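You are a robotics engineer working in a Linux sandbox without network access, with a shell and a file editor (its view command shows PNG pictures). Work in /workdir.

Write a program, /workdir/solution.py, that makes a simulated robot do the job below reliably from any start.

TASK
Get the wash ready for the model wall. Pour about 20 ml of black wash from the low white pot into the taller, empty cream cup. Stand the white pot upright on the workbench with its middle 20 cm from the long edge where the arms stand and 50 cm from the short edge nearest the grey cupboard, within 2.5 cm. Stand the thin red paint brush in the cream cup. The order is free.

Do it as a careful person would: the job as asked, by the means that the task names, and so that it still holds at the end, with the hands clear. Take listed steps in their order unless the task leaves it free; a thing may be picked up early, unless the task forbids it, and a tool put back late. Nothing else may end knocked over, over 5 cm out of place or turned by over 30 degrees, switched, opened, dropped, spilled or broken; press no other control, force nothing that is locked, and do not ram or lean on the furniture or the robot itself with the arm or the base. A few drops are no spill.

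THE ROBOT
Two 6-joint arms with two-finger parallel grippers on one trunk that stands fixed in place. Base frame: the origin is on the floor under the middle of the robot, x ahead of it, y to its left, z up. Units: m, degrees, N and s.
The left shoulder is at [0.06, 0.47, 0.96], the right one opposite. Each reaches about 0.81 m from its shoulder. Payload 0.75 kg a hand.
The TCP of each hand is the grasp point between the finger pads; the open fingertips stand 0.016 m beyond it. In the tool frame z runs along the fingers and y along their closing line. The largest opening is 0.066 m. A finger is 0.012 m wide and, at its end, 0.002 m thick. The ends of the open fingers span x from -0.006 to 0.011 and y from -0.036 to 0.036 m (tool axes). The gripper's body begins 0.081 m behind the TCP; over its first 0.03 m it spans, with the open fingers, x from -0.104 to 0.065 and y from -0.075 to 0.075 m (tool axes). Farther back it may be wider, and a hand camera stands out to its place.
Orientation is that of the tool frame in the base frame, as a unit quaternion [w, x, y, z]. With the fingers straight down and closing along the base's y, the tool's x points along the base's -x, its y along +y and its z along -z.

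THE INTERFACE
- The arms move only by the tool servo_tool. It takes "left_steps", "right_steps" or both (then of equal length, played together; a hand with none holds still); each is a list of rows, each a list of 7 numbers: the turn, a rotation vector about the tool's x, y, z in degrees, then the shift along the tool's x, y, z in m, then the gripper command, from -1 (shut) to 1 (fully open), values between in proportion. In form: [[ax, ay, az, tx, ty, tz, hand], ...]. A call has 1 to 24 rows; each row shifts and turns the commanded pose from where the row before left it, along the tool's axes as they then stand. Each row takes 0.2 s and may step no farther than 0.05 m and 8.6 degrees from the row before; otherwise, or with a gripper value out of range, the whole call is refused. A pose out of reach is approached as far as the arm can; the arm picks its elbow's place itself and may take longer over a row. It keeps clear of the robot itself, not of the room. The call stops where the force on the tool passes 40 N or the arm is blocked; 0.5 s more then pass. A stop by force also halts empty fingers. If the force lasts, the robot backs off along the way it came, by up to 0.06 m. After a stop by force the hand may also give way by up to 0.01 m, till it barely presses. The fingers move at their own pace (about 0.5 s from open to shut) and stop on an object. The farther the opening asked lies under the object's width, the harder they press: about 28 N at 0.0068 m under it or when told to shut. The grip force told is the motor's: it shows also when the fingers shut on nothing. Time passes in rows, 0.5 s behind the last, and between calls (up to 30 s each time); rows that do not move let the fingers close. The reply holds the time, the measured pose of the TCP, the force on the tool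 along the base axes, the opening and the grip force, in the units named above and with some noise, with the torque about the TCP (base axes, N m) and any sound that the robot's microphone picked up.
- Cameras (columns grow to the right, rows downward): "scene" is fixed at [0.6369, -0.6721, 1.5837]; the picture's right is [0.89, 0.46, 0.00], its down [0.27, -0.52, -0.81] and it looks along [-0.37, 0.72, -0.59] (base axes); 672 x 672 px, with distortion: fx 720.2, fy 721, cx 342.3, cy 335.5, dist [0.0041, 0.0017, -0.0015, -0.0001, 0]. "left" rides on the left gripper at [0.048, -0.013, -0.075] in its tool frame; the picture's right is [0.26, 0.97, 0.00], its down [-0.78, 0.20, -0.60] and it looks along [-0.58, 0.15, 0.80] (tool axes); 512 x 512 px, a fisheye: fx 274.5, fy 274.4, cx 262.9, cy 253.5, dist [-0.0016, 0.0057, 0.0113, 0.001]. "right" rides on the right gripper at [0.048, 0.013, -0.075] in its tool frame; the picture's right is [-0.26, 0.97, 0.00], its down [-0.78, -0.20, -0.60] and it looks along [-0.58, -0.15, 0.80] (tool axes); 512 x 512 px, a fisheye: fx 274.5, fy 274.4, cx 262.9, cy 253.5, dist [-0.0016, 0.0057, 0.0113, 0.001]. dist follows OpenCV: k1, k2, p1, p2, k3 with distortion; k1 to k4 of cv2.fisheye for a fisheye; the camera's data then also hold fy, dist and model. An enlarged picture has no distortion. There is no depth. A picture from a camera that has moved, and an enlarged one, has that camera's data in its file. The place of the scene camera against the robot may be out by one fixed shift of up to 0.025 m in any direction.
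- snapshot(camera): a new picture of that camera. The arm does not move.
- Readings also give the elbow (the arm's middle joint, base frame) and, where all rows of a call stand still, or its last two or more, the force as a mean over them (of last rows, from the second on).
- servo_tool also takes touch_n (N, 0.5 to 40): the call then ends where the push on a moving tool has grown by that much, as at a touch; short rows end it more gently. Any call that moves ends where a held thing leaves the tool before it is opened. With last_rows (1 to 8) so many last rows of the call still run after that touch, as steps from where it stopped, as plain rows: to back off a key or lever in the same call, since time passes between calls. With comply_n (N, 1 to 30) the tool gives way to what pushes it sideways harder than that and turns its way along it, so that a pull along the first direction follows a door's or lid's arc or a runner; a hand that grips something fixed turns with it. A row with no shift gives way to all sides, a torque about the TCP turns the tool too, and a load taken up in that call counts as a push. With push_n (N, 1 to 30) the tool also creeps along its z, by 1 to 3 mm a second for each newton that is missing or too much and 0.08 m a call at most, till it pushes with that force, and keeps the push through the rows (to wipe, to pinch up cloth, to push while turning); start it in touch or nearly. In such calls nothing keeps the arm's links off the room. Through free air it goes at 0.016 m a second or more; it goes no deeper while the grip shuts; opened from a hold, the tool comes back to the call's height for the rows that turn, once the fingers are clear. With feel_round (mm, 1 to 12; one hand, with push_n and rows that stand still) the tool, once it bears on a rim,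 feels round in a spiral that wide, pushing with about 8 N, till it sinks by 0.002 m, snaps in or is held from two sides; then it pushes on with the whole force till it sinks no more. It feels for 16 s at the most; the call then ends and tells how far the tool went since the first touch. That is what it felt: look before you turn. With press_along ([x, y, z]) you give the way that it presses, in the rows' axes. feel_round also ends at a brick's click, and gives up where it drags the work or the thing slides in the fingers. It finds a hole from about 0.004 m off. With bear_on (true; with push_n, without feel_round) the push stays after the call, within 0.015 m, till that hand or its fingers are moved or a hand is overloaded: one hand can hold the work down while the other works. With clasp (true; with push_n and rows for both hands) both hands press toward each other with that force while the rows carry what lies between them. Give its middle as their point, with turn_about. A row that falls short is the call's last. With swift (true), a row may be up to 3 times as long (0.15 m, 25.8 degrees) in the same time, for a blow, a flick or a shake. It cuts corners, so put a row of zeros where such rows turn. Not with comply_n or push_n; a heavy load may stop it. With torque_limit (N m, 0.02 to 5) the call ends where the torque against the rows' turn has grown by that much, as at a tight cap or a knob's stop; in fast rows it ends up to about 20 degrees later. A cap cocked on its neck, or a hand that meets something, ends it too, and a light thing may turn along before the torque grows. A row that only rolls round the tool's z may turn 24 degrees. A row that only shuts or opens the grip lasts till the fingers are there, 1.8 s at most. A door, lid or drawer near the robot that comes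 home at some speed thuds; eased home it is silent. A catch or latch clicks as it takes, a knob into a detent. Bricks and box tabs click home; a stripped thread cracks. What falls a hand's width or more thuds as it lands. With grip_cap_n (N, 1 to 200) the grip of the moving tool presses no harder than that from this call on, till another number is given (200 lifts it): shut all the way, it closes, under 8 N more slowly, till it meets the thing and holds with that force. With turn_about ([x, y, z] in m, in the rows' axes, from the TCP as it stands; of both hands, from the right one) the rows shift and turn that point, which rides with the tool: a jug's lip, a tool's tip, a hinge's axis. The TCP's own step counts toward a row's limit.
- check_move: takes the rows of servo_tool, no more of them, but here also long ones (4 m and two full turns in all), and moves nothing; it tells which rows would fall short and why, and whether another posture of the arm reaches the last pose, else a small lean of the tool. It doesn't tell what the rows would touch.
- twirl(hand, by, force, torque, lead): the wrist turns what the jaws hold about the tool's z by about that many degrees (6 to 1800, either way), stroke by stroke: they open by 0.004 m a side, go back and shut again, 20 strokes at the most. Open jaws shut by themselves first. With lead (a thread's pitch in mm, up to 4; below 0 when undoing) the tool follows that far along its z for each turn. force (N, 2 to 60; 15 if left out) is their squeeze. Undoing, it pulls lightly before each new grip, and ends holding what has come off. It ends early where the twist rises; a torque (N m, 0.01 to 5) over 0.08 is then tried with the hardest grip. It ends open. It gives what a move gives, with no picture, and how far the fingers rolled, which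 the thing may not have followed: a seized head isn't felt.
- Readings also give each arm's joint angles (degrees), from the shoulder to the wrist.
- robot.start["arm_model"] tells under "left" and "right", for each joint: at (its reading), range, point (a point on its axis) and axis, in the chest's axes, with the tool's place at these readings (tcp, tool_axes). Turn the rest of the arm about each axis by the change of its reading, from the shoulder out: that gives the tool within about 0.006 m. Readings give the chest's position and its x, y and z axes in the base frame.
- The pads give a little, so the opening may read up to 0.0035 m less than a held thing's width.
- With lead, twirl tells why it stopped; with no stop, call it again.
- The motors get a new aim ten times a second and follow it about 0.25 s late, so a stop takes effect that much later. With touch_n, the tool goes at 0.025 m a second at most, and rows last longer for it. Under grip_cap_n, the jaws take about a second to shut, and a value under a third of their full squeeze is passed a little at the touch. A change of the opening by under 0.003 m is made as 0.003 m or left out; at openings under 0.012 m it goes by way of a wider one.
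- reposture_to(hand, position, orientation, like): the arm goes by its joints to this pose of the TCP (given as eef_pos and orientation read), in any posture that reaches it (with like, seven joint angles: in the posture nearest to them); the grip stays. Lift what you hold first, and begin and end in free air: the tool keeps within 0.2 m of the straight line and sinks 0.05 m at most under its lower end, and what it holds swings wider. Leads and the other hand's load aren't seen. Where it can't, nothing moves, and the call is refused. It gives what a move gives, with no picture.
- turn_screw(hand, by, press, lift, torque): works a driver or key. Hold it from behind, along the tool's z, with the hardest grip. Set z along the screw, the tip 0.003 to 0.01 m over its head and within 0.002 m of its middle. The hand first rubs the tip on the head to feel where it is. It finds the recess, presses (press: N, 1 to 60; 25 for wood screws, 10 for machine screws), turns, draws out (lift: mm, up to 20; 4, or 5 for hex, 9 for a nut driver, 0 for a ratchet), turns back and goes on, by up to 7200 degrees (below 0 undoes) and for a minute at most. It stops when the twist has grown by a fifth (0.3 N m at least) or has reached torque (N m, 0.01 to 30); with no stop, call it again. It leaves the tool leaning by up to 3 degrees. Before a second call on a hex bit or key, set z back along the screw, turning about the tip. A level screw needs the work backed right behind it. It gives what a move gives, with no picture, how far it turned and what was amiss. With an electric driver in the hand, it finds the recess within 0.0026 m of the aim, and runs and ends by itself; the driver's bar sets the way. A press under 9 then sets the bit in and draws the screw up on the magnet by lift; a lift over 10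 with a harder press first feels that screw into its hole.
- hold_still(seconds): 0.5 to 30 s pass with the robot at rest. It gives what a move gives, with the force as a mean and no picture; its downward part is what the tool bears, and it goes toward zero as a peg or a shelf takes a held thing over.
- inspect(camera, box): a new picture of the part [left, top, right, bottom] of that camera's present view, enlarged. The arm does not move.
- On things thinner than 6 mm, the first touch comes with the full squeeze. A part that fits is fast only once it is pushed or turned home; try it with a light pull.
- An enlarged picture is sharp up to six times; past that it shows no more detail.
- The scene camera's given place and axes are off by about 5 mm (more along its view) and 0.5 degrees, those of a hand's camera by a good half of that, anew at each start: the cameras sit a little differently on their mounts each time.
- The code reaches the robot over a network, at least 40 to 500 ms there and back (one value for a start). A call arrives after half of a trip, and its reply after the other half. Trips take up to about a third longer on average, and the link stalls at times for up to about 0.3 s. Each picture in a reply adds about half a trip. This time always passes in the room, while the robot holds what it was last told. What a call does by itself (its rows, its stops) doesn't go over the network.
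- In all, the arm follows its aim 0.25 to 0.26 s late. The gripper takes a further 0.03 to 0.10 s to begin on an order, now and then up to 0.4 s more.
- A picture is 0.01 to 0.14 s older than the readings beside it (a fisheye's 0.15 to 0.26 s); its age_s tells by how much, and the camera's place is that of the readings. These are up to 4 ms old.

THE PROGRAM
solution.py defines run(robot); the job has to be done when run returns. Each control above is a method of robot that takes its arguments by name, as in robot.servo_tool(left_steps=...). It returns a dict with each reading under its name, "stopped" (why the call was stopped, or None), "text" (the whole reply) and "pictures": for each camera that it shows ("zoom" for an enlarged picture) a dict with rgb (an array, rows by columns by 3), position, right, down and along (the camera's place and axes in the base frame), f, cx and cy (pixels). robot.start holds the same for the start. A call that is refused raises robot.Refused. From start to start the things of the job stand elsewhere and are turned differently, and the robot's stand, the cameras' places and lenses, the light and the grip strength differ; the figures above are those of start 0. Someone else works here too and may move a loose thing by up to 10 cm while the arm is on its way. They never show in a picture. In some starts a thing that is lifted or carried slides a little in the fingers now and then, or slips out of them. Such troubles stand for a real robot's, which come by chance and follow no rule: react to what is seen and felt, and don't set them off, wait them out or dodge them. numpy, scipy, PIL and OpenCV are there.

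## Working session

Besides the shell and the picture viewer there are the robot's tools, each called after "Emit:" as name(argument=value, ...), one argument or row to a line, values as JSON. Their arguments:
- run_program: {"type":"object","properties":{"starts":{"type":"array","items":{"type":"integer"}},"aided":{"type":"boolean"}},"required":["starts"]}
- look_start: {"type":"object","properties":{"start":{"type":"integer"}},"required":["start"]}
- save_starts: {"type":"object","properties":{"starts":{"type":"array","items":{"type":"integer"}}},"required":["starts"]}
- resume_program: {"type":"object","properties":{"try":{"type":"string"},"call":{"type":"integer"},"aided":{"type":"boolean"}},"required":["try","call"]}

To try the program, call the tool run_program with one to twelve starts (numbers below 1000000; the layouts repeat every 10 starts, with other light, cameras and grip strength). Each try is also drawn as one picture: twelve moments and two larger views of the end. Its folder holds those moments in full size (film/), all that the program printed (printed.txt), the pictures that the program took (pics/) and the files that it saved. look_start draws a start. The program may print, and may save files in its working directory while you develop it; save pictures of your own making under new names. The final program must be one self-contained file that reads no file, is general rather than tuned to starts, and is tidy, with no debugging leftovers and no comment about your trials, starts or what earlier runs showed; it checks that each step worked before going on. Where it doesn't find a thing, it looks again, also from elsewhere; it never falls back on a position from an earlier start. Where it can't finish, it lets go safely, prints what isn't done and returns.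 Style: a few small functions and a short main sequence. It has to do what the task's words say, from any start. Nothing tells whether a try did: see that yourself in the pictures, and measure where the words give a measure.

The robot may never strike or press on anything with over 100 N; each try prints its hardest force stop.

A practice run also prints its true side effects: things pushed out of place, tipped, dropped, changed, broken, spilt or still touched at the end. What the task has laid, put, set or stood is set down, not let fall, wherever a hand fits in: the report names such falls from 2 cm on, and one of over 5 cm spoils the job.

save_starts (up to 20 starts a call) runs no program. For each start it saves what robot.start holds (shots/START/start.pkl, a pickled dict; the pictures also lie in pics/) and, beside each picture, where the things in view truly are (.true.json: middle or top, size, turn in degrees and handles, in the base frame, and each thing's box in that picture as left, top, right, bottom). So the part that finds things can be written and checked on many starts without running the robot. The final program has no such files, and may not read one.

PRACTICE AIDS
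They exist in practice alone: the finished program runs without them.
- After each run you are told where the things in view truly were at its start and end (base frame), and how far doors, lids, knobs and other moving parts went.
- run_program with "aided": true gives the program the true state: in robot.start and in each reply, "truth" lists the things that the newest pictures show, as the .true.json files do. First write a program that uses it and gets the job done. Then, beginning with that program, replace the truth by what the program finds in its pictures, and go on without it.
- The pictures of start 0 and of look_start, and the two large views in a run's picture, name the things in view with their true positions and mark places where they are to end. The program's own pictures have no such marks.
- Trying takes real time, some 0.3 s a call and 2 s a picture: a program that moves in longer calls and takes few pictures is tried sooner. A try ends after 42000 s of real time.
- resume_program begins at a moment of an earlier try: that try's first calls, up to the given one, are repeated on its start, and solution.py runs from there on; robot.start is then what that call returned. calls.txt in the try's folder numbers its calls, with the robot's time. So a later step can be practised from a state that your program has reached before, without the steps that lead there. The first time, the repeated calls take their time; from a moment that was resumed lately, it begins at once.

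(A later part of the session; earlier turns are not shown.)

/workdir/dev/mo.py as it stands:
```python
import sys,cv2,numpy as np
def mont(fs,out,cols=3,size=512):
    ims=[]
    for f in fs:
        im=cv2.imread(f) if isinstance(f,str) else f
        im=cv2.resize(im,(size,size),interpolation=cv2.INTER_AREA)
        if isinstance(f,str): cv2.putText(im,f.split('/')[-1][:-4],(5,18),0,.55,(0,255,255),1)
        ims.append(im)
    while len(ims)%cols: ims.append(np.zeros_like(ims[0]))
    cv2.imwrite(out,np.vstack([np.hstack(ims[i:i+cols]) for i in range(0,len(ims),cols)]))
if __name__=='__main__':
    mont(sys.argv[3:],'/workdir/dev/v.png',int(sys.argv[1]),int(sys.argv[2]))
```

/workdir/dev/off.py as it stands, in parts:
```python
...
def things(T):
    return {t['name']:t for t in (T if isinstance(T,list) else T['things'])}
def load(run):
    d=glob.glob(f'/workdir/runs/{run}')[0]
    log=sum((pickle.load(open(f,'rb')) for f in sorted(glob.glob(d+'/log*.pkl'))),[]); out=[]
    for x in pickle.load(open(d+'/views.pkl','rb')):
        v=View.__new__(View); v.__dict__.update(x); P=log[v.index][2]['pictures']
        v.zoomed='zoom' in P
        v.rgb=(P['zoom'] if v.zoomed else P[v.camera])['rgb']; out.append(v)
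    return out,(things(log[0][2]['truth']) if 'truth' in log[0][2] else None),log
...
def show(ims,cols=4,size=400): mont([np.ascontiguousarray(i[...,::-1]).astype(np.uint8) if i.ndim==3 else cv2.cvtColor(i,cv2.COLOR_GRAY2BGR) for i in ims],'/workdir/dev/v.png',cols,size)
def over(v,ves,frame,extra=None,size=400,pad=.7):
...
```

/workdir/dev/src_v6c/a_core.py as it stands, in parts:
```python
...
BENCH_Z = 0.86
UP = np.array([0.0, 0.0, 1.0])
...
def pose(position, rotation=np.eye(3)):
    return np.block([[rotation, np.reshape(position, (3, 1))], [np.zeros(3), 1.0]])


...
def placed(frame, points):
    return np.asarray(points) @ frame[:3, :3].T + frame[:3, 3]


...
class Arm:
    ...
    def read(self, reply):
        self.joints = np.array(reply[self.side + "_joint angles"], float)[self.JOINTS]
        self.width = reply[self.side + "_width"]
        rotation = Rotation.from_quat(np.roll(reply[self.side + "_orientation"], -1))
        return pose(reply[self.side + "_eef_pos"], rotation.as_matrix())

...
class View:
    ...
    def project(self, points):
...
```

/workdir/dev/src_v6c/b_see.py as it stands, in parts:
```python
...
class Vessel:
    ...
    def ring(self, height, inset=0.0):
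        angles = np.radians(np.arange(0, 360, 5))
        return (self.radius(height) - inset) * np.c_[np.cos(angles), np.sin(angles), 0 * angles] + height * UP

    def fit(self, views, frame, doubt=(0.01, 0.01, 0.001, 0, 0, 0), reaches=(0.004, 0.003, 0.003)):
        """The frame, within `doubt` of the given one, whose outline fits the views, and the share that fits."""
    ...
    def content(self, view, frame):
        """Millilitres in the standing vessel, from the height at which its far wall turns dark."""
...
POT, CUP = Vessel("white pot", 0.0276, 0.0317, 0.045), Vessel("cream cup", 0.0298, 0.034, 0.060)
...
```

Emit:
run_program(
  starts=[77,87,97,100,102,105,107,108],
  aided=true,
)

```text
start 77: the program ran to its end; ended at 504 s after 242 calls; force stops 0; side effects: none; picture: runs/037_start77/film.png
truly, at the start (base frame, m): wash pot middle [0.665, 0.197, 0.883], turned 14.0 degrees; mixing cup middle [0.384, 0.125, 0.89], turned 167.0 degrees; workbench top [0.7, -0.14, 0.86], turned 90.0 degrees; red paint brush middle [0.309, -0.182, 0.867], turned 91.0 degrees; lid middle [0.35, 0.3, 0.953], turned 65.0 degrees; lid middle [0.358, 0.358, 0.953], turned 77.0 degrees; black paint bottle middle [0.35, 0.3, 0.909], turned 65.0 degrees; model wall middle [0.406, -0.1, 0.895], turned 137.0 degrees; lid middle [0.35, 0.416, 0.953], turned 89.0 degrees; white paint bottle middle [0.358, 0.358, 0.909], turned 77.0 degrees; long palette middle [0.393, 0.034, 0.864], turned 90.0 degrees; square palette middle [0.448, -0.038, 0.864], turned 90.0 degrees; grey paint bottle middle [0.35, 0.416, 0.909], turned 89.0 degrees; cracked wall end middle [0.453, -0.145, 0.88], turned 137.0 degrees; lid middle [0.358, 0.474, 0.953], turned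 101.0 degrees; small model wall middle [0.47, 0.33, 0.889], turned -84.0 degrees
truly, at the end (base frame, m): wash pot middle [0.503, 0.193, 0.883], turned -3.0 degrees; mixing cup middle [0.385, 0.129, 0.89], turned 160.0 degrees; workbench top [0.7, -0.14, 0.86], turned 90.0 degrees; red paint brush middle [0.371, 0.161, 0.931], turned -60.0 degrees; lid middle [0.35, 0.416, 0.953], turned 89.0 degrees; lid middle [0.358, 0.358, 0.953], turned 77.0 degrees; lid middle [0.358, 0.474, 0.953], turned 101.0 degrees; lid middle [0.35, 0.3, 0.953], turned 65.0 degrees; lid middle [0.35, 0.532, 0.953], turned 113.0 degrees; grey paint bottle middle [0.35, 0.416, 0.909], turned 89.0 degrees; white paint bottle middle [0.358, 0.358, 0.909], turned 77.0 degrees; umber paint bottle middle [0.358, 0.474, 0.909], turned 101.0 degrees; black paint bottle middle [0.35, 0.3, 0.909], turned 65.0 degrees; ochre paint bottle middle [0.35, 0.532, 0.909], turned 113.0 degrees; dryer speed switch middle [0.437, -0.426, 0.91], slid to 0.0 (shut 0.0, open 0.02); dryer heat switch middle [0.431, -0.374, 0.902], slid to 0.01 (shut 0.0, open 0.02)
truly, parts that move: dryer heat switch slides from 0 (shut) to 20 (open) mm: 10 at the start, 10 to 10 on the way, 10 at the end; dryer speed switch slides from 0 (shut) to 20 (open) mm: 0 at the start, 0 to 0 on the way, 0 at the end; water spray bottle trigger turns from 0 (shut) to 20 (open) degrees: -0 at the start, -0 to -0 on the way, -0 at the end
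cup 0.0; pot 35.7; cup 20.1; pot 15.9; By their levels, the pot has given 20 ml and the cup holds 20 ml.
pot 15.7; cup 22.1; cup 23.2; cup 23.4;

start 87: the program ran to its end; ended at 404 s after 230 calls; force stops 0; side effects: none; picture: runs/037_start87/film.png
truly, at the start (base frame, m): wash pot middle [0.665, 0.197, 0.883], turned 14.0 degrees; mixing cup middle [0.384, 0.125, 0.89], turned 167.0 degrees; workbench top [0.7, -0.14, 0.86], turned 90.0 degrees; red paint brush middle [0.309, -0.182, 0.867], turned 91.0 degrees; lid middle [0.35, 0.3, 0.953], turned 65.0 degrees; lid middle [0.358, 0.358, 0.953], turned 77.0 degrees; black paint bottle middle [0.35, 0.3, 0.909], turned 65.0 degrees; model wall middle [0.406, -0.1, 0.895], turned 137.0 degrees; white paint bottle middle [0.358, 0.358, 0.909], turned 77.0 degrees; lid middle [0.35, 0.416, 0.953], turned 89.0 degrees; long palette middle [0.393, 0.034, 0.864], turned 90.0 degrees; cracked wall end middle [0.453, -0.144, 0.88], turned 137.0 degrees; square palette middle [0.448, -0.038, 0.864], turned 90.0 degrees; grey paint bottle middle [0.35, 0.416, 0.909], turned 89.0 degrees; small model wall middle [0.47, 0.331, 0.889], turned -84.0 degrees; lid middle [0.358, 0.474, 0.953], turned 101.0 degrees
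truly, at the end (base frame, m): wash pot middle [0.501, 0.199, 0.883], turned 6.0 degrees; mixing cup middle [0.382, 0.129, 0.89], turned 161.0 degrees; workbench top [0.7, -0.14, 0.86], turned 90.0 degrees; red paint brush middle [0.369, 0.161, 0.931], turned -60.0 degrees; lid middle [0.35, 0.416, 0.953], turned 89.0 degrees; lid middle [0.358, 0.358, 0.953], turned 77.0 degrees; lid middle [0.358, 0.474, 0.953], turned 101.0 degrees; lid middle [0.35, 0.3, 0.953], turned 65.0 degrees; lid middle [0.35, 0.532, 0.953], turned 113.0 degrees; grey paint bottle middle [0.35, 0.416, 0.909], turned 89.0 degrees; white paint bottle middle [0.358, 0.358, 0.909], turned 77.0 degrees; umber paint bottle middle [0.358, 0.474, 0.909], turned 101.0 degrees; black paint bottle middle [0.35, 0.3, 0.909], turned 65.0 degrees; ochre paint bottle middle [0.35, 0.532, 0.909], turned 113.0 degrees; dryer speed switch middle [0.437, -0.426, 0.91], slid to 0.0 (shut 0.0, open 0.02); dryer heat switch middle [0.431, -0.374, 0.902], slid to 0.01 (shut 0.0, open 0.02)
truly, parts that move: dryer heat switch slides from 0 (shut) to 20 (open) mm: 10 at the start, 10 to 10 on the way, 10 at the end; dryer speed switch slides from 0 (shut) to 20 (open) mm: 0 at the start, 0 to 0 on the way, 0 at the end; water spray bottle trigger turns from 0 (shut) to 20 (open) degrees: -0 at the start, -0 to -0 on the way, -0 at the end
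cup 0.0; pot 37.9; cup 19.6; pot 18.5; By their levels, the pot has given 19 ml and the cup holds 20 ml.
pot 18.5; cup 19.6; cup 23.2; cup 23.4;

start 97: the program ran to its end; ended at 472 s after 240 calls; force stops 0; side effects: none; picture: runs/037_start97/film.png
truly, at the start (base frame, m): wash pot middle [0.665, 0.197, 0.883], turned 14.0 degrees; mixing cup middle [0.384, 0.125, 0.89], turned 167.0 degrees; workbench top [0.7, -0.14, 0.86], turned 90.0 degrees; red paint brush middle [0.309, -0.182, 0.867], turned 91.0 degrees; model wall middle [0.406, -0.1, 0.895], turned 137.0 degrees; lid middle [0.35, 0.532, 0.953], turned 113.0 degrees; brush pot middle [0.375, 0.62, 0.913], turned 90.0 degrees; long palette middle [0.393, 0.034, 0.864], turned 90.0 degrees; foam offcut middle [0.33, 0.082, 0.861], turned 140.0 degrees; ochre paint bottle middle [0.35, 0.532, 0.909], turned 113.0 degrees; square palette middle [0.448, -0.038, 0.864], turned 90.0 degrees; lid middle [0.358, 0.474, 0.953], turned 101.0 degrees; cracked wall end middle [0.453, -0.145, 0.88], turned 137.0 degrees; rinse tin middle [0.528, 0.015, 0.901], turned 90.0 degrees; umber paint bottle middle [0.358, 0.474, 0.909], turned 101.0 degrees; lid middle [0.35, 0.416, 0.953], turned 89.0 degrees
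truly, at the end (base frame, m): wash pot middle [0.503, 0.202, 0.883], turned 6.0 degrees; mixing cup middle [0.384, 0.129, 0.89], turned 162.0 degrees; workbench top [0.7, -0.14, 0.86], turned 90.0 degrees; red paint brush middle [0.37, 0.16, 0.931], turned -57.0 degrees; lid middle [0.35, 0.416, 0.953], turned 89.0 degrees; lid middle [0.358, 0.358, 0.953], turned 77.0 degrees; lid middle [0.358, 0.474, 0.953], turned 101.0 degrees; lid middle [0.35, 0.3, 0.953], turned 65.0 degrees; lid middle [0.35, 0.532, 0.953], turned 113.0 degrees; grey paint bottle middle [0.35, 0.416, 0.909], turned 89.0 degrees; white paint bottle middle [0.358, 0.358, 0.909], turned 77.0 degrees; umber paint bottle middle [0.358, 0.474, 0.909], turned 101.0 degrees; black paint bottle middle [0.35, 0.3, 0.909], turned 65.0 degrees; ochre paint bottle middle [0.35, 0.532, 0.909], turned 113.0 degrees; dryer speed switch middle [0.437, -0.426, 0.91], slid to 0.0 (shut 0.0, open 0.02); dryer heat switch middle [0.431, -0.374, 0.902], slid to 0.01 (shut 0.0, open 0.02)
truly, parts that move: dryer heat switch slides from 0 (shut) to 20 (open) mm: 10 at the start, 10 to 10 on the way, 10 at the end; dryer speed switch slides from 0 (shut) to 20 (open) mm: 0 at the start, 0 to 0 on the way, 0 at the end; water spray bottle trigger turns from 0 (shut) to 20 (open) degrees: -0 at the start, -0 to -0 on the way, -0 at the end
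cup 0.0; pot 40.8; cup 20.2; pot 21.4; By their levels, the pot has given 19 ml and the cup holds 20 ml.
pot 21.4; cup 20.0; cup 22.7; cup 22.8;

start 100: the program ran to its end; ended at 385 s after 228 calls; force stops 0; side effects: none; picture: runs/037_start100/film.png
truly, at the start (base frame, m): wash pot middle [0.532, 0.222, 0.883], turned 133.0 degrees; mixing cup middle [0.386, 0.222, 0.89], turned -102.0 degrees; workbench top [0.75, -0.09, 0.86], turned 90.0 degrees; red paint brush middle [0.359, -0.132, 0.867], turned 91.0 degrees; lid middle [0.4, 0.35, 0.953], turned 65.0 degrees; lid middle [0.408, 0.408, 0.953], turned 77.0 degrees; black paint bottle middle [0.4, 0.35, 0.909], turned 65.0 degrees; lid middle [0.4, 0.466, 0.953], turned 89.0 degrees; white paint bottle middle [0.408, 0.408, 0.909], turned 77.0 degrees; grey paint bottle middle [0.4, 0.466, 0.909], turned 89.0 degrees; lid middle [0.408, 0.524, 0.953], turned 101.0 degrees; dryer speed switch middle [0.487, -0.376, 0.91], slid to 0.0 (shut 0.0, open 0.02); small model wall middle [0.52, 0.38, 0.889], turned -84.0 degrees; dryer heat switch middle [0.481, -0.324, 0.902], slid to 0.01 (shut 0.0, open 0.02); umber paint bottle middle [0.408, 0.524, 0.909], turned 101.0 degrees; hair dryer middle [0.537, -0.369, 0.9], turned 6.0 degrees
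truly, at the end (base frame, m): wash pot middle [0.553, 0.246, 0.883], turned 116.0 degrees; mixing cup middle [0.385, 0.225, 0.89], turned -110.0 degrees; workbench top [0.75, -0.09, 0.86], turned 90.0 degrees; red paint brush middle [0.417, 0.216, 0.931], turned 167.0 degrees; lid middle [0.408, 0.408, 0.953], turned 77.0 degrees; lid middle [0.4, 0.35, 0.953], turned 65.0 degrees; lid middle [0.4, 0.466, 0.953], turned 89.0 degrees; lid middle [0.408, 0.524, 0.953], turned 101.0 degrees; white paint bottle middle [0.408, 0.408, 0.909], turned 77.0 degrees; black paint bottle middle [0.4, 0.35, 0.909], turned 65.0 degrees; grey paint bottle middle [0.4, 0.466, 0.909], turned 89.0 degrees; lid middle [0.4, 0.582, 0.953], turned 113.0 degrees; umber paint bottle middle [0.408, 0.524, 0.909], turned 101.0 degrees; dryer speed switch middle [0.487, -0.376, 0.91], slid to 0.0 (shut 0.0, open 0.02); ochre paint bottle middle [0.4, 0.582, 0.909], turned 113.0 degrees; dryer heat switch middle [0.481, -0.324, 0.902], slid to 0.01 (shut 0.0, open 0.02)
truly, parts that move: dryer speed switch slides from 0 (shut) to 20 (open) mm: 0 at the start, 0 to 0 on the way, 0 at the end; dryer heat switch slides from 0 (shut) to 20 (open) mm: 10 at the start, 10 to 10 on the way, 10 at the end; water spray bottle trigger turns from 0 (shut) to 20 (open) degrees: -0 at the start, -0 to -0 on the way, -0 at the end
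cup 0.0; pot 37.3; cup 21.2; pot 17.5; By their levels, the pot has given 20 ml and the cup holds 21 ml.
pot 17.4; cup 19.9; cup 23.4; cup 23.9;

start 102: the program ran to its end; ended at 415 s after 230 calls; force stops 0; side effects: none; picture: runs/037_start102/film.png
truly, at the start (base frame, m): wash pot middle [0.645, 0.276, 0.883], turned 95.0 degrees; mixing cup middle [0.448, 0.172, 0.89], turned -75.0 degrees; workbench top [0.75, -0.09, 0.86], turned 90.0 degrees; red paint brush middle [0.359, -0.132, 0.867], turned 91.0 degrees; lid middle [0.4, 0.35, 0.953], turned 65.0 degrees; lid middle [0.408, 0.408, 0.953], turned 77.0 degrees; black paint bottle middle [0.4, 0.35, 0.909], turned 65.0 degrees; lid middle [0.4, 0.466, 0.953], turned 89.0 degrees; white paint bottle middle [0.408, 0.408, 0.909], turned 77.0 degrees; grey paint bottle middle [0.4, 0.466, 0.909], turned 89.0 degrees; lid middle [0.408, 0.524, 0.953], turned 101.0 degrees; dryer speed switch middle [0.487, -0.376, 0.91], slid to 0.0 (shut 0.0, open 0.02); small model wall middle [0.52, 0.38, 0.889], turned -84.0 degrees; dryer heat switch middle [0.481, -0.324, 0.902], slid to 0.01 (shut 0.0, open 0.02); umber paint bottle middle [0.408, 0.524, 0.909], turned 101.0 degrees; hair dryer middle [0.537, -0.369, 0.9], turned 6.0 degrees
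truly, at the end (base frame, m): wash pot middle [0.552, 0.239, 0.883], turned 69.0 degrees; mixing cup middle [0.446, 0.176, 0.89], turned -80.0 degrees; workbench top [0.75, -0.09, 0.86], turned 90.0 degrees; red paint brush middle [0.437, 0.209, 0.931], turned -68.0 degrees; lid middle [0.408, 0.408, 0.953], turned 77.0 degrees; lid middle [0.4, 0.35, 0.953], turned 65.0 degrees; lid middle [0.4, 0.466, 0.953], turned 89.0 degrees; lid middle [0.408, 0.524, 0.953], turned 101.0 degrees; white paint bottle middle [0.408, 0.408, 0.909], turned 77.0 degrees; black paint bottle middle [0.4, 0.35, 0.909], turned 65.0 degrees; grey paint bottle middle [0.4, 0.466, 0.909], turned 89.0 degrees; lid middle [0.4, 0.582, 0.953], turned 113.0 degrees; umber paint bottle middle [0.408, 0.524, 0.909], turned 101.0 degrees; dryer speed switch middle [0.487, -0.376, 0.91], slid to 0.0 (shut 0.0, open 0.02); ochre paint bottle middle [0.4, 0.582, 0.909], turned 113.0 degrees; dryer heat switch middle [0.481, -0.324, 0.902], slid to 0.01 (shut 0.0, open 0.02)
truly, parts that move: dryer speed switch slides from 0 (shut) to 20 (open) mm: 0 at the start, 0 to 0 on the way, 0 at the end; dryer heat switch slides from 0 (shut) to 20 (open) mm: 10 at the start, 10 to 10 on the way, 10 at the end; water spray bottle trigger turns from 0 (shut) to 20 (open) degrees: -0 at the start, -0 to -0 on the way, -0 at the end
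cup 0.0; pot 40.9; cup 20.8; pot 20.8; By their levels, the pot has given 20 ml and the cup holds 21 ml.
pot 20.8; cup 20.6; cup 22.8; cup 23.5;

start 105: the program ran to its end; ended at 430 s after 228 calls; force stops 0; side effects: none; picture: runs/037_start105/film.png
truly, at the start (base frame, m): wash pot middle [0.493, 0.172, 0.883], turned 98.0 degrees; mixing cup middle [0.352, 0.097, 0.89], turned -19.0 degrees; workbench top [0.7, -0.19, 0.86], turned 90.0 degrees; red paint brush middle [0.309, -0.232, 0.867], turned 91.0 degrees; lid middle [0.35, 0.25, 0.953], turned 65.0 degrees; lid middle [0.358, 0.308, 0.953], turned 77.0 degrees; black paint bottle middle [0.35, 0.25, 0.909], turned 65.0 degrees; model wall middle [0.406, -0.15, 0.895], turned 137.0 degrees; long palette middle [0.393, -0.016, 0.864], turned 90.0 degrees; foam offcut middle [0.33, 0.032, 0.861], turned 140.0 degrees; white paint bottle middle [0.358, 0.308, 0.909], turned 77.0 degrees; lid middle [0.35, 0.366, 0.953], turned 89.0 degrees; square palette middle [0.448, -0.088, 0.864], turned 90.0 degrees; cracked wall end middle [0.453, -0.194, 0.88], turned 137.0 degrees; grey paint bottle middle [0.35, 0.366, 0.909], turned 89.0 degrees; rinse tin middle [0.528, -0.035, 0.901], turned 90.0 degrees
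truly, at the end (base frame, m): wash pot middle [0.5, 0.148, 0.883], turned 86.0 degrees; mixing cup middle [0.35, 0.101, 0.89], turned -25.0 degrees; workbench top [0.7, -0.19, 0.86], turned 90.0 degrees; red paint brush middle [0.335, 0.132, 0.931], turned -58.0 degrees; lid middle [0.35, 0.366, 0.953], turned 89.0 degrees; lid middle [0.358, 0.424, 0.953], turned 101.0 degrees; lid middle [0.358, 0.308, 0.953], turned 77.0 degrees; lid middle [0.35, 0.25, 0.953], turned 65.0 degrees; grey paint bottle middle [0.35, 0.366, 0.909], turned 89.0 degrees; umber paint bottle middle [0.358, 0.424, 0.909], turned 101.0 degrees; ochre paint bottle middle [0.35, 0.482, 0.909], turned 113.0 degrees; white paint bottle middle [0.358, 0.308, 0.909], turned 77.0 degrees; dryer heat switch middle [0.431, -0.424, 0.902], slid to 0.01 (shut 0.0, open 0.02); black paint bottle middle [0.35, 0.25, 0.909], turned 65.0 degrees; dryer speed switch middle [0.437, -0.476, 0.91], slid to 0.0 (shut 0.0, open 0.02); hair dryer middle [0.487, -0.469, 0.9], turned 6.0 degrees
truly, parts that move: dryer heat switch slides from 0 (shut) to 20 (open) mm: 10 at the start, 10 to 10 on the way, 10 at the end; dryer speed switch slides from 0 (shut) to 20 (open) mm: 0 at the start, 0 to 0 on the way, 0 at the end; water spray bottle trigger turns from 0 (shut) to 20 (open) degrees: -0 at the start, -0 to -0 on the way, -0 at the end
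cup 0.0; pot 37.0; cup 19.7; pot 17.9; By their levels, the pot has given 19 ml and the cup holds 20 ml.
pot 17.9; cup 17.4; cup 23.2; cup 23.3;

start 107: the program ran to its end; ended at 499 s after 264 calls; force stops 0; side effects: none; picture: runs/037_start107/film.png
truly, at the start (base frame, m): wash pot middle [0.665, 0.197, 0.883], turned 14.0 degrees; mixing cup middle [0.384, 0.125, 0.89], turned 167.0 degrees; workbench top [0.7, -0.14, 0.86], turned 90.0 degrees; red paint brush middle [0.309, -0.182, 0.867], turned 91.0 degrees; lid middle [0.35, 0.3, 0.953], turned 65.0 degrees; lid middle [0.358, 0.358, 0.953], turned 77.0 degrees; black paint bottle middle [0.35, 0.3, 0.909], turned 65.0 degrees; model wall middle [0.406, -0.1, 0.895], turned 137.0 degrees; lid middle [0.35, 0.416, 0.953], turned 89.0 degrees; white paint bottle middle [0.358, 0.358, 0.909], turned 77.0 degrees; long palette middle [0.393, 0.034, 0.864], turned 90.0 degrees; square palette middle [0.448, -0.038, 0.864], turned 90.0 degrees; cracked wall end middle [0.453, -0.145, 0.88], turned 137.0 degrees; grey paint bottle middle [0.35, 0.416, 0.909], turned 89.0 degrees; small model wall middle [0.47, 0.33, 0.889], turned -84.0 degrees; lid middle [0.358, 0.474, 0.953], turned 101.0 degrees
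truly, at the end (base frame, m): wash pot middle [0.503, 0.193, 0.883], turned -14.0 degrees; mixing cup middle [0.387, 0.128, 0.89], turned 161.0 degrees; workbench top [0.7, -0.14, 0.86], turned 90.0 degrees; red paint brush middle [0.374, 0.16, 0.931], turned -59.0 degrees; lid middle [0.35, 0.416, 0.953], turned 89.0 degrees; lid middle [0.358, 0.358, 0.953], turned 77.0 degrees; lid middle [0.358, 0.474, 0.953], turned 101.0 degrees; lid middle [0.35, 0.3, 0.953], turned 65.0 degrees; lid middle [0.35, 0.532, 0.953], turned 113.0 degrees; grey paint bottle middle [0.35, 0.416, 0.909], turned 89.0 degrees; white paint bottle middle [0.358, 0.358, 0.909], turned 77.0 degrees; umber paint bottle middle [0.358, 0.474, 0.909], turned 101.0 degrees; black paint bottle middle [0.35, 0.3, 0.909], turned 65.0 degrees; ochre paint bottle middle [0.35, 0.532, 0.909], turned 113.0 degrees; dryer speed switch middle [0.437, -0.426, 0.91], slid to 0.0 (shut 0.0, open 0.02); dryer heat switch middle [0.431, -0.374, 0.902], slid to 0.01 (shut 0.0, open 0.02)
truly, parts that move: dryer heat switch slides from 0 (shut) to 20 (open) mm: 10 at the start, 10 to 10 on the way, 10 at the end; dryer speed switch slides from 0 (shut) to 20 (open) mm: 0 at the start, 0 to 0 on the way, 0 at the end; water spray bottle trigger turns from 0 (shut) to 20 (open) degrees: -0 at the start, -0 to -0 on the way, -0 at the end
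cup 0.0; pot 39.3; cup 18.8; pot 19.6; By their levels, the pot has given 20 ml and the cup holds 19 ml.
pot 19.4; cup 21.7; cup 23.7; stand_brush: the brush is not where it was
cup 23.6; cup 23.7;

start 108: the program ran to its end; ended at 429 s after 232 calls; force stops 0; side effects: none; picture: runs/037_start108/film.png
truly, at the start (base frame, m): wash pot middle [0.622, 0.187, 0.883], turned -21.0 degrees; mixing cup middle [0.412, 0.217, 0.89], turned 106.0 degrees; workbench top [0.75, -0.14, 0.86], turned 90.0 degrees; red paint brush middle [0.359, -0.182, 0.867], turned 91.0 degrees; lid middle [0.4, 0.3, 0.953], turned 65.0 degrees; lid middle [0.408, 0.358, 0.953], turned 77.0 degrees; lid middle [0.4, 0.416, 0.953], turned 89.0 degrees; black paint bottle middle [0.4, 0.3, 0.909], turned 65.0 degrees; white paint bottle middle [0.408, 0.358, 0.909], turned 77.0 degrees; lid middle [0.408, 0.474, 0.953], turned 101.0 degrees; grey paint bottle middle [0.4, 0.416, 0.909], turned 89.0 degrees; dryer speed switch middle [0.487, -0.426, 0.91], slid to 0.0 (shut 0.0, open 0.02); umber paint bottle middle [0.408, 0.474, 0.909], turned 101.0 degrees; lid middle [0.4, 0.532, 0.953], turned 113.0 degrees; dryer heat switch middle [0.481, -0.374, 0.902], slid to 0.01 (shut 0.0, open 0.02); small model wall middle [0.52, 0.33, 0.889], turned -84.0 degrees
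truly, at the end (base frame, m): wash pot middle [0.55, 0.201, 0.883], turned -37.0 degrees; mixing cup middle [0.411, 0.22, 0.89], turned 104.0 degrees; workbench top [0.75, -0.14, 0.86], turned 90.0 degrees; red paint brush middle [0.423, 0.188, 0.932], turned 125.0 degrees; lid middle [0.4, 0.416, 0.953], turned 89.0 degrees; lid middle [0.408, 0.358, 0.953], turned 77.0 degrees; lid middle [0.408, 0.474, 0.953], turned 101.0 degrees; lid middle [0.4, 0.3, 0.953], turned 65.0 degrees; lid middle [0.4, 0.532, 0.953], turned 113.0 degrees; grey paint bottle middle [0.4, 0.416, 0.909], turned 89.0 degrees; white paint bottle middle [0.408, 0.358, 0.909], turned 77.0 degrees; umber paint bottle middle [0.408, 0.474, 0.909], turned 101.0 degrees; black paint bottle middle [0.4, 0.3, 0.909], turned 65.0 degrees; ochre paint bottle middle [0.4, 0.532, 0.909], turned 113.0 degrees; dryer speed switch middle [0.487, -0.426, 0.91], slid to 0.0 (shut 0.0, open 0.02); dryer heat switch middle [0.481, -0.374, 0.902], slid to 0.01 (shut 0.0, open 0.02)
truly, parts that move: dryer speed switch slides from 0 (shut) to 20 (open) mm: 0 at the start, 0 to 0 on the way, 0 at the end; dryer heat switch slides from 0 (shut) to 20 (open) mm: 10 at the start, 10 to 10 on the way, 10 at the end; water spray bottle trigger turns from 0 (shut) to 20 (open) degrees: -0 at the start, -0 to -0 on the way, -0 at the end
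cup 0.0; pot 41.6; cup 18.0; pot 22.1; By their levels, the pot has given 20 ml and the cup holds 18 ml.
pot 22.1; cup 18.7; cup 21.9; cup 22.4;
```

```bash
cd /workdir; for s in 77 87 97 100 102 105 107 108; do echo "== $s"; grep "^EXP\|STOP\|TROUBLE" runs/037_start$s/notes.txt | sed 's/^EXP //' | tr '\n' ';'; echo; done; wc -l src/*.py
```

```text
== 77
STOP 100 stopped in row 11 (left hand): the force on the tool changed by as much as was asked; the commanded pose now lies on the row's line, as far along as the tool got;look 799 1634 t0 c384,125,890,167 306.3;pinched 0 t2 c384,129,891,161 w 0.0025;moved 0 t12 c378,120,904,161 w 0.0027;held 0 t12 c378,120,904,161;moved 0 t2 c384,127,893,161 w 0.0027;look 0 0 t0 c385,129,890,161 360.0;STOP 190 stopped in row 7 (right hand): the force on the tool changed by as much as was asked; the commanded pose now lies on the row's line, as far along as the tool got;STOP 193 stopped in row 5 (right hand): the force on the tool changed by as much as was asked; the commanded pose now lies on the row's line, as far along as the tool got;STOP 196 stopped in row 4 (right hand): the force on the tool changed by as much as was asked; the commanded pose now lies on the row's line, as far along as the tool got;STOP 199 stopped in row 2 (right hand): the force on the tool changed by as much as was asked; the commanded pose now lies on the row's line, as far along as the tool got;end 0 t0 c385,129,890,160;
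== 87
STOP 95 stopped in row 13 (left hand): the force on the tool changed by as much as was asked; the commanded pose now lies on the row's line, as far along as the tool got;look 566 812 t0 c384,125,890,167 252.6;pinched 0 t2 c383,127,891,162 w 0.0028;moved 0 t12 c378,119,905,162 w 0.0028;held 0 t12 c378,119,905,161;moved 0 t2 c383,128,893,162 w 0.0028;look 0 0 t0 c382,128,890,162 292.9;STOP 187 stopped in row 8 (right hand): the force on the tool changed by as much as was asked; the commanded pose now lies on the row's line, as far along as the tool got;end 0 t0 c382,129,890,161;
== 97
STOP 100 stopped in row 13 (left hand): the force on the tool changed by as much as was asked; the commanded pose now lies on the row's line, as far along as the tool got;look 652 1030 t0 c384,125,890,167 287.1;pinched 0 t1 c383,128,891,161 w 0.0026;moved 0 t13 c377,122,903,161 w 0.0026;held 0 t13 c377,122,903,161;moved 0 t1 c384,129,891,162 w 0.0026;look 0 0 t0 c384,129,890,162 340.6;STOP 195 stopped in row 10 (right hand): the force on the tool changed by as much as was asked; the commanded pose now lies on the row's line, as far along as the tool got;end 0 t0 c384,129,890,162;
== 100
STOP 95 stopped in row 12 (left hand): the force on the tool changed by as much as was asked; the commanded pose now lies on the row's line, as far along as the tool got;look 1289 1138 t0 c386,222,890,-102 240.3;pinched 360 t1 c384,225,891,-109 w 0.0033;moved 0 t13 c381,217,902,-109 w 0.0033;held 0 t13 c381,217,902,-109;moved 0 t1 c385,225,891,-109 w 0.0033;look 0 0 t0 c385,225,890,-110 276.9;STOP 186 stopped in row 8 (right hand): the force on the tool changed by as much as was asked; the commanded pose now lies on the row's line, as far along as the tool got;end 0 t0 c385,225,890,-110;
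== 102
STOP 91 stopped in row 13 (left hand): the force on the tool changed by as much as was asked; the commanded pose now lies on the row's line, as far along as the tool got;look 561 919 t0 c448,172,890,-75 257.1;pinched 624 t0 c446,174,890,-80 w 0.0032;moved 29 t14 c442,165,901,-80 w 0.0034;held 5 t14 c442,165,901,-80;moved 0 t0 c446,176,894,-80 w 0.0034;look 0 0 t0 c446,176,890,-80 300.9;STOP 184 stopped in row 3 (right hand): the force on the tool changed by as much as was asked; the commanded pose now lies on the row's line, as far along as the tool got;STOP 187 stopped in row 3 (right hand): the force on the tool changed by as much as was asked; the commanded pose now lies on the row's line, as far along as the tool got;end 0 t0 c446,176,890,-80;
== 105
STOP 93 stopped in row 8 (left hand): the force on the tool changed by as much as was asked; the commanded pose now lies on the row's line, as far along as the tool got;look 1017 1160 t0 c352,97,890,-19 266.7;pinched 0 t2 c353,101,891,-24 w 0.0027;moved 0 t12 c345,94,906,-25 w 0.0027;held 0 t12 c345,94,906,-25;moved 0 t2 c350,101,891,-24 w 0.0027;look 0 0 t0 c350,100,890,-25 311.4;STOP 185 stopped in row 10 (right hand): the force on the tool changed by as much as was asked; the commanded pose now lies on the row's line, as far along as the tool got;end 0 t0 c350,101,890,-25;
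== 107
STOP 96 stopped in row 12 (left hand): the force on the tool changed by as much as was asked; the commanded pose now lies on the row's line, as far along as the tool got;look 1119 908 t0 c384,125,890,167 272.9;pinched 0 t2 c383,129,891,160 w 0.0023;moved 0 t13 c378,119,907,159 w 0.0025;held 0 t13 c378,119,907,159;moved 0 t2 c385,129,894,160 w 0.0025;look 0 0 t0 c388,127,890,161 319.8;look 0 0 t0 c388,127,890,161 377.9;STOP 220 stopped in row 8 (right hand): the force on the tool changed by as much as was asked; the commanded pose now lies on the row's line, as far along as the tool got;end 0 t0 c387,128,890,161;
== 108
STOP 99 stopped in row 10 (left hand): the force on the tool changed by as much as was asked; the commanded pose now lies on the row's line, as far along as the tool got;look 1744 1783 t0 c411,217,890,106 269.8;pinched 541 t1 c412,220,891,104 w 0.0022;moved 0 t14 c406,215,900,104 w 0.0022;held 0 t14 c406,215,900,104;moved 0 t1 c411,221,891,104 w 0.0022;look 0 0 t0 c411,220,890,104 313.6;STOP 189 stopped in row 10 (right hand): the force on the tool changed by as much as was asked; the commanded pose now lies on the row's line, as far along as the tool got;end 0 t0 c411,220,890,104;
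  389 src/a_core.py
  210 src/b_see.py
  512 src/c_job.py
 1111 total
```

```bash
cd /workdir; cat > dev/t67.py <<'EOF'
exec(open('/workdir/dev/off.py').read())
ims=[]
for s in (87,100,102,108):
    views,T,log=load(f'037_start{s}')
    if s==87: print(T['mixing cup']); print(T['wash pot'])
    Z=[v for v in views if v.zoomed and v.camera=='left']
    picks=[]
    for v in Z:
        t=things(log[v.index][2]['truth']).get('mixing cup')
        if not t: continue
        c=np.r_[t['centre'][:2],BENCH_Z]
        d=np.linalg.norm(v.position-c-0.06*UP)
        if 0.165<d<0.2 and np.linalg.norm(v.project(c+0.03*UP)-v.centre)<80:
            f,sh=CUP.fit([v],pose(c),(0.005,0.005,0.005,0,0,0),(0.01,0.005,0.003,0.003))
            if sh>.7: picks.append((v,f,sh))
    for v,f,sh in (picks[0],picks[-1]):
        print(s,v.index,round(sh,2),f[:3,3],round(CUP.content(v,f),1))
        ims.append(over(v,CUP,f,placed(f,CUP.ring(0.002,0.002)),size=480,pad=.55))
show(ims,4,480)
EOF
OMP_NUM_THREADS=1 python3 dev/t67.py
```

```text
{'name': 'mixing cup', 'centre': [0.384, 0.125, 0.89], 'size': [0.068, 0.066, 0.06], 'yaw': 167.0, 'tilt': 0, 'foot_top_z': [0.86, 0.92]}
{'name': 'wash pot', 'centre': [0.665, 0.197, 0.883], 'size': [0.064, 0.062, 0.045], 'yaw': 14.0, 'tilt': 0, 'foot_top_z': [0.86, 0.905]}Traceback (most recent call last):
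  File "/workdir/dev/t67.py", line 16, in <module>
    for v,f,sh in (picks[0],picks[-1]):
                   ~~~~~^^^
IndexError: list index out of range
```

View /workdir/dev/v.png

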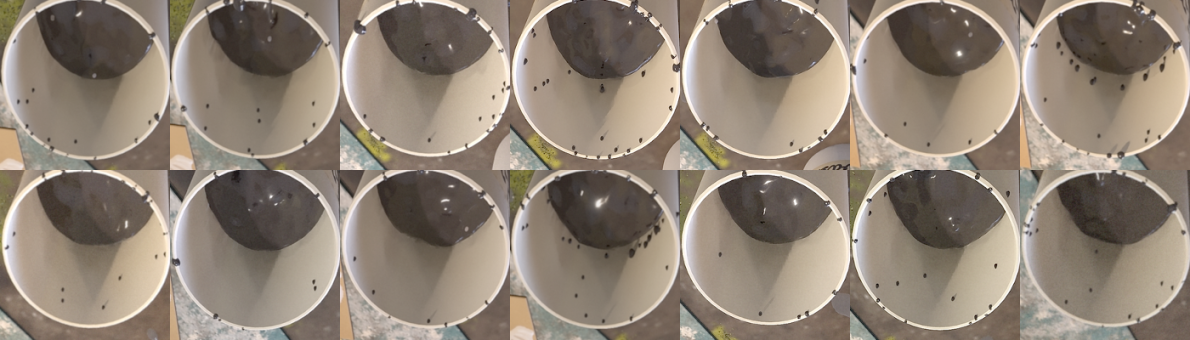

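```bash
cd /workdir; cat > dev/t67.py <<'EOF'
exec(open('/workdir/dev/off.py').read())
import re
ims=[]
def inspected(run,name):
    L=open(f'runs/{run}/notes.txt').read().split('\n'); out=[]
    for i,l in enumerate(L):
        if l.startswith('< inspect') and name in l:
            m=re.search(r'fit \w+ \w+ (\d+) \[(.*)\]',L[i-1]); out.append((int(m[1]),np.array(m[2].split(),float)))
    return out
if __name__=='__main__':
  for s in (87,100,102,108):
    views,T,log=load(f'037_start{s}'); V={v.index:v for v in views}
    I=inspected(f'037_start{s}','cream cup')
    for i,p in (I[0],I[-1]):
        v=V[i]; f,sh=CUP.fit([v],pose(p),(0.005,0.005,0.005,0,0,0))
        print(s,v.index,round(sh,2),f[:3,3],round(CUP.content(v,f),1))
        ims.append(over(v,CUP,f,placed(f,CUP.ring(0.002,0.002))[::3],size=480,pad=.55))
  show(ims,4,480)
EOF
OMP_NUM_THREADS=1 python3 dev/t67.py
```

```text
87 48 0.99 [0.3885 0.127  0.859 ] 0.0
87 194 0.98 [0.3871 0.1301 0.8591] 23.4
100 47 1.0 [0.3805 0.2262 0.8598] 0.0
100 193 1.0 [0.3789 0.2287 0.8598] 23.9
102 47 1.0 [0.4469 0.176  0.8569] 0.0
102 194 0.99 [0.4449 0.1794 0.8568] 23.5
108 47 1.0 [0.4086 0.2179 0.86  ] 0.0
108 196 1.0 [0.4074 0.2211 0.8602] 22.3
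```

View /workdir/dev/v.png

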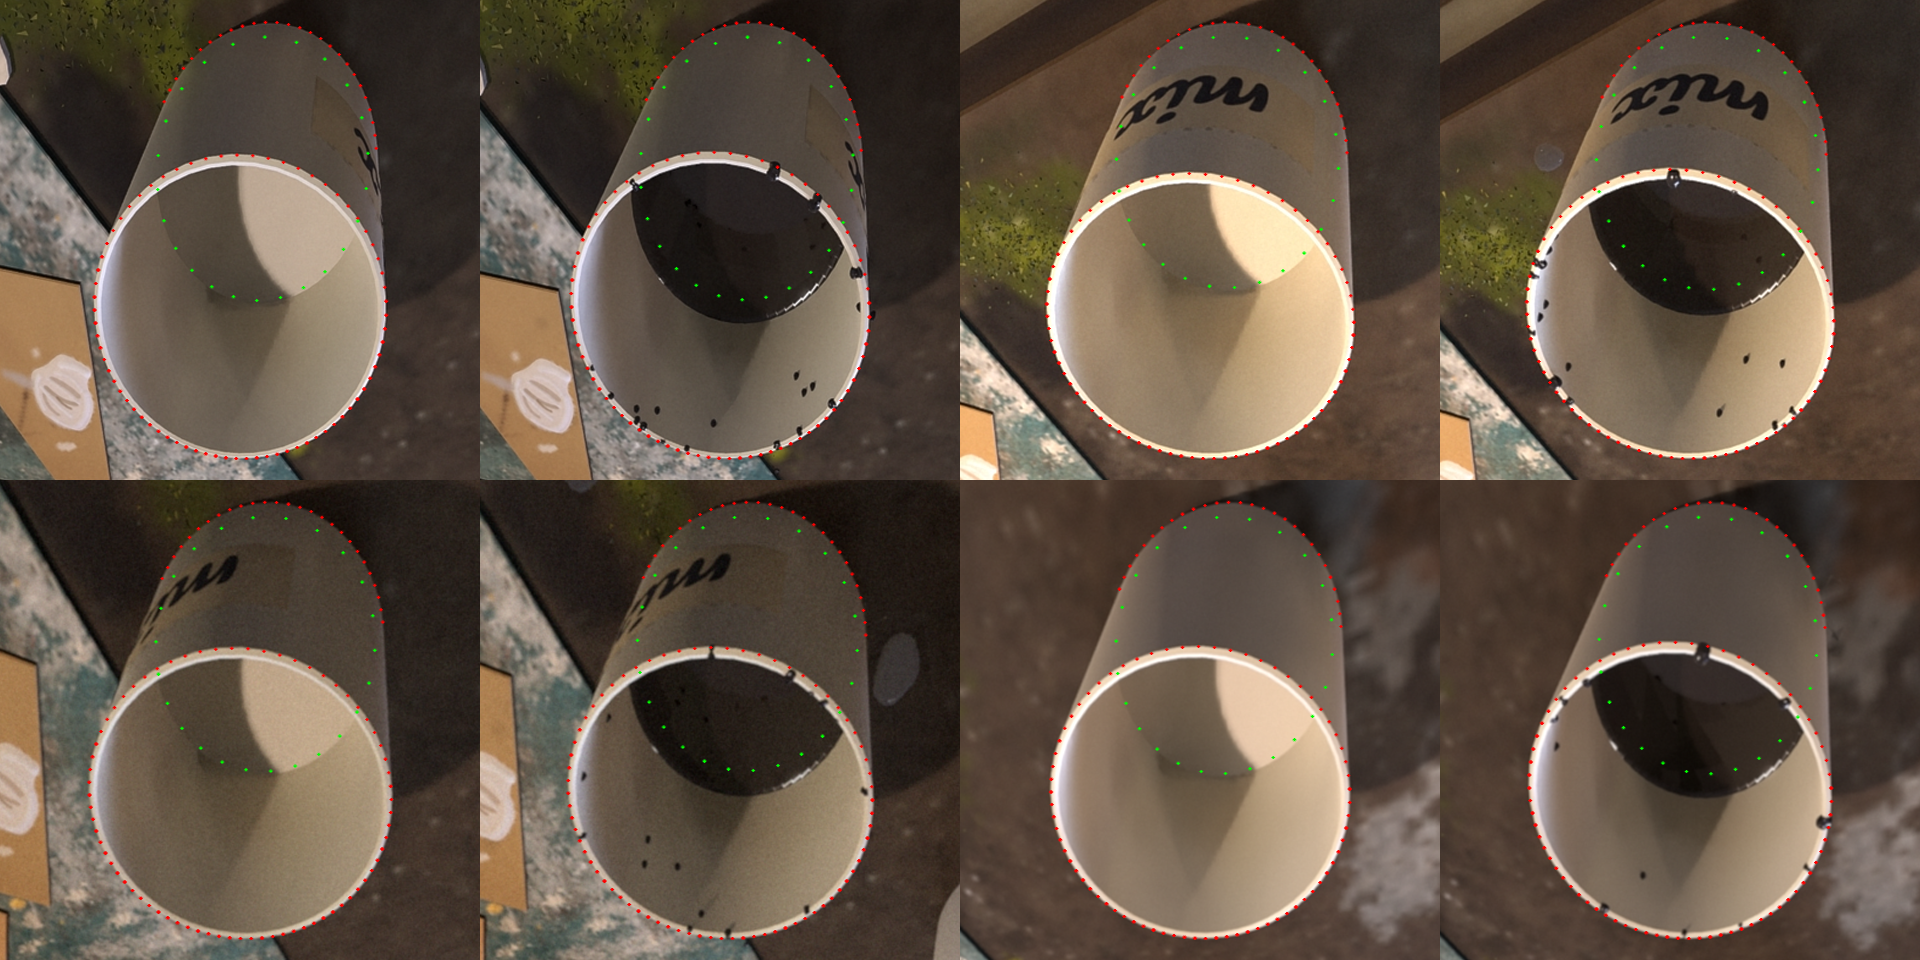

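```bash
cd /workdir; for s in 102 107; do echo "== $s"; awk '/^EXP look/{c++} c==1' runs/037_start$s/notes.txt | grep -v "^>\|^<" | cut -c1-135 | head -30; done
```

```text
== 102
EXP look 561 919 t0 c448,172,890,-75 257.1
 mv 129 left 263.4 [0.461 0.208 1.033] err [ 2.2  1.3 -3.6] [ 0.1 -0.2  0.7] q [30. 25. 60.  8. 95. 10.] dq [-0.2  0.1  0.6 -0.2 -0.8  
 mv 130 left 264.9 [0.456 0.205 0.993] err [-2.9 -1.4 -3.4] [ 0.2  0.4 -0.6] q [30. 24. 68.  8. 88.  8.] dq [ 0.3  0.1  0.5  0.  -0.1 -
 mv 131 left 265.8 [0.462 0.206 1.   ] err [ 3.  -0.5  3.5] [-0.5 -0.5  0.2] q [30. 24. 67.  8. 88.  8.] dq [-0.2  0.1 -0.8  0.1  0.  -
 mv 132 left 266.6 [0.457 0.205 0.995] err [-1.1 -1.8 -1.1] [ 0.3 -0.2  0.1] q [31. 24. 68.  7. 88.  9.] dq [ 0.4 -0.   0.2 -0.4 -0.3  
 mv 133 left 267.5 [0.456 0.206 0.995] err [-2.2 -0.3 -1.5] [ 0.1  0.4 -0.4] q [30. 24. 68.  8. 88.  8.] dq [ 0.1 -0.   0.3  0.1  0.1 -
   fit cream cup 134 [0.4459 0.1741 0.8597] 0.93
   fit cream cup 134 [0.4459 0.1741 0.8597] 0.93
 mv 135 left 269.8 [0.458 0.204 0.949] err [-0.2 -0.3 -3.4] [ 0.2  0.  -0.1] q [30. 26. 74.  8. 80.  8.] dq [ 0.1  0.2  0.3 -0.1 -0.4 -
 mv 136 left 270.7 [0.459 0.205 0.954] err [1.  0.5 1.3] [ 0.1  0.2 -0.1] q [30. 26. 74.  8. 81.  8.] dq [-0.1  0.2 -0.6 -0.   0.6 -0.1
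   fit cream cup 137 [0.4464 0.174  0.8596] 0.85
   fit cream cup 137 [0.4464 0.174  0.8596] 0.86
 mv 139 left 275.1 [0.459 0.204 0.916] err [-0.1 -0.1 -1.7] [-0.1 -0.   0.1] q [30. 27. 78.  8. 74.  8.] dq [-0.   0.   0.3  0.1 -0.4  
EXP pinched 624 t0 c446,174,890,-80 w 0.0032
 mv 144 left 281.3 [0.451 0.189 0.93 ] err [-1.9 -0.7 -3.5] [ 0.4  0.1 -0.3] q [38. 30. 71. -6. 83. 18.] dq [ 0.3  0.2  0.4 -0.2 -0.3  
EXP moved 29 t14 c442,165,901,-80 w 0.0034
EXP held 5 t14 c442,165,901,-80
 mv 152 left 291.5 [0.459 0.206 0.917] err [-0.3  1.2 -0.5] [ 0.2 -0.   0.2] q [30. 27. 78.  8. 74.  8.] dq [-0.  -0.1  0.2 -0.2 -0.   
EXP moved 0 t0 c446,176,894,-80 w 0.0034
 mv 157 left 296.3 [0.459 0.209 1.02 ] err [ 0.5  3.  -0.3] [ 0.2 -0.5  0.1] q [30. 24. 64.  7. 92.  9.] dq [-0.2 -0.5  0.8 -0.5 -0.6 -
 mv 159 left 300.9 [0.422 0.191 1.032] err [-2.1 -0.3  5.3] [ 0.2 -0.6 -0.3] q [ 36.  -1. 102.   3.  46.  -0.] dq [ 0.4 -0.6 -0.2 -0.7 
   fit cream cup 160 [0.4442 0.1795 0.8582] 0.97
   fit cream cup 160 [0.444  0.1797 0.8581] 0.98
   fit cream cup 161 [0.4451 0.1795 0.8567] 0.99
== 107
EXP look 1119 908 t0 c384,125,890,167 272.9
 mv 134 left 280.4 [0.414 0.149 1.035] err [ 2.3 -0.4 -1.9] [ 0.3 -0.1  0.2] q [40. 25. 59.  5. 98. -2.] dq [-0.   0.5 -0.5 -0.3  0.   
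 mv 135 left 281.9 [0.412 0.15  0.995] err [ 0.9  0.5 -1.8] [0.1 0.1 0.3] q [40. 25. 68.  5. 90. -3.] dq [-0.1  0.2  0.   0.1 -0.1  0.2
 mv 136 left 282.9 [0.412 0.15  0.996] err [ 0.8  0.5 -0.9] [-0.   0.1  0.3] q [40. 25. 68.  5. 90. -3.] dq [-0.1  0.1  0.   0.1 -0.1  
   fit cream cup 137 [0.3871 0.1261 0.8595] 0.97
   fit cream cup 137 [0.3871 0.1261 0.8596] 0.97
 mv 138 left 285.3 [0.409 0.149 0.954] err [-2.2 -0.3  1.1] [-0.  -0.1 -0.2] q [40. 25. 75.  5. 82. -4.] dq [ 0.2 -0.4  0.4 -0.  -0.1 -
 mv 139 left 286.3 [0.409 0.149 0.951] err [-1.7  0.4 -1.9] [ 0.1  0.2 -0.3] q [40. 26. 75.  5. 82. -4.] dq [ 0.1 -0.1  0.5 -0.  -0.2 -
 mv 140 left 287.2 [0.411 0.149 0.951] err [ 0.   0.4 -1.2] [ 0.1 -0.1 -0. ] q [40. 26. 75.  5. 82. -4.] dq [ 0.   0.   0.2 -0.1 -0.2 -
   fit cream cup 141 [0.3869 0.1261 0.8598] 0.9
   fit cream cup 141 [0.3869 0.1262 0.8598] 0.9
 mv 143 left 291.8 [0.412 0.15  0.917] err [ 0.8  0.6 -1.2] [-0.1 -0.1 -0.1] q [40. 27. 79.  5. 76. -4.] dq [-0.1  0.   0.2  0.  -0.3 -
EXP pinched 0 t2 c383,129,891,160 w 0.0023
 mv 148 left 298.8 [0.4   0.135 0.936] err [ 0.8 -2.8  3.1] [-0.6 -0.4 -0. ] q [48. 26. 78. -9. 78.  8.] dq [ 0.1 -0.2 -0.4  0.1 -0.2  
EXP moved 0 t13 c378,119,907,159 w 0.0025
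EXP held 0 t13 c378,119,907,159
 mv 156 left 309.7 [0.412 0.15  0.917] err [ 1.3  0.6 -0.9] [ 0.1  0.  -0. ] q [40. 27. 78.  5. 76. -4.] dq [-0.1  0.2 -0.2 -0.1  0.1 -
EXP moved 0 t2 c385,129,894,160 w 0.0025
 mv 161 left 315.0 [0.412 0.151 1.019] err [ 0.8  1.1 -1.2] [ 0.  -0.2  0.3] q [40. 25. 63.  5. 94. -2.] dq [-0.1 -0.2  0.5 -0.2 -0.5  
 mv 163 left 319.8 [0.367 0.148 1.031] err [-0.7  1.6  3.8] [-0.  -0.2 -0.1] q [ 46.  -3. 105.   1.  46.   2.] dq [-0.1 -0.5 -0.1  0.  
   fit cream cup 164 [0.3909 0.1292 0.8589] 0.98
   fit cream cup 164 [0.3908 0.1292 0.8589] 0.98
   fit cream cup 165 [0.3915 0.1292 0.8584] 1.0
```

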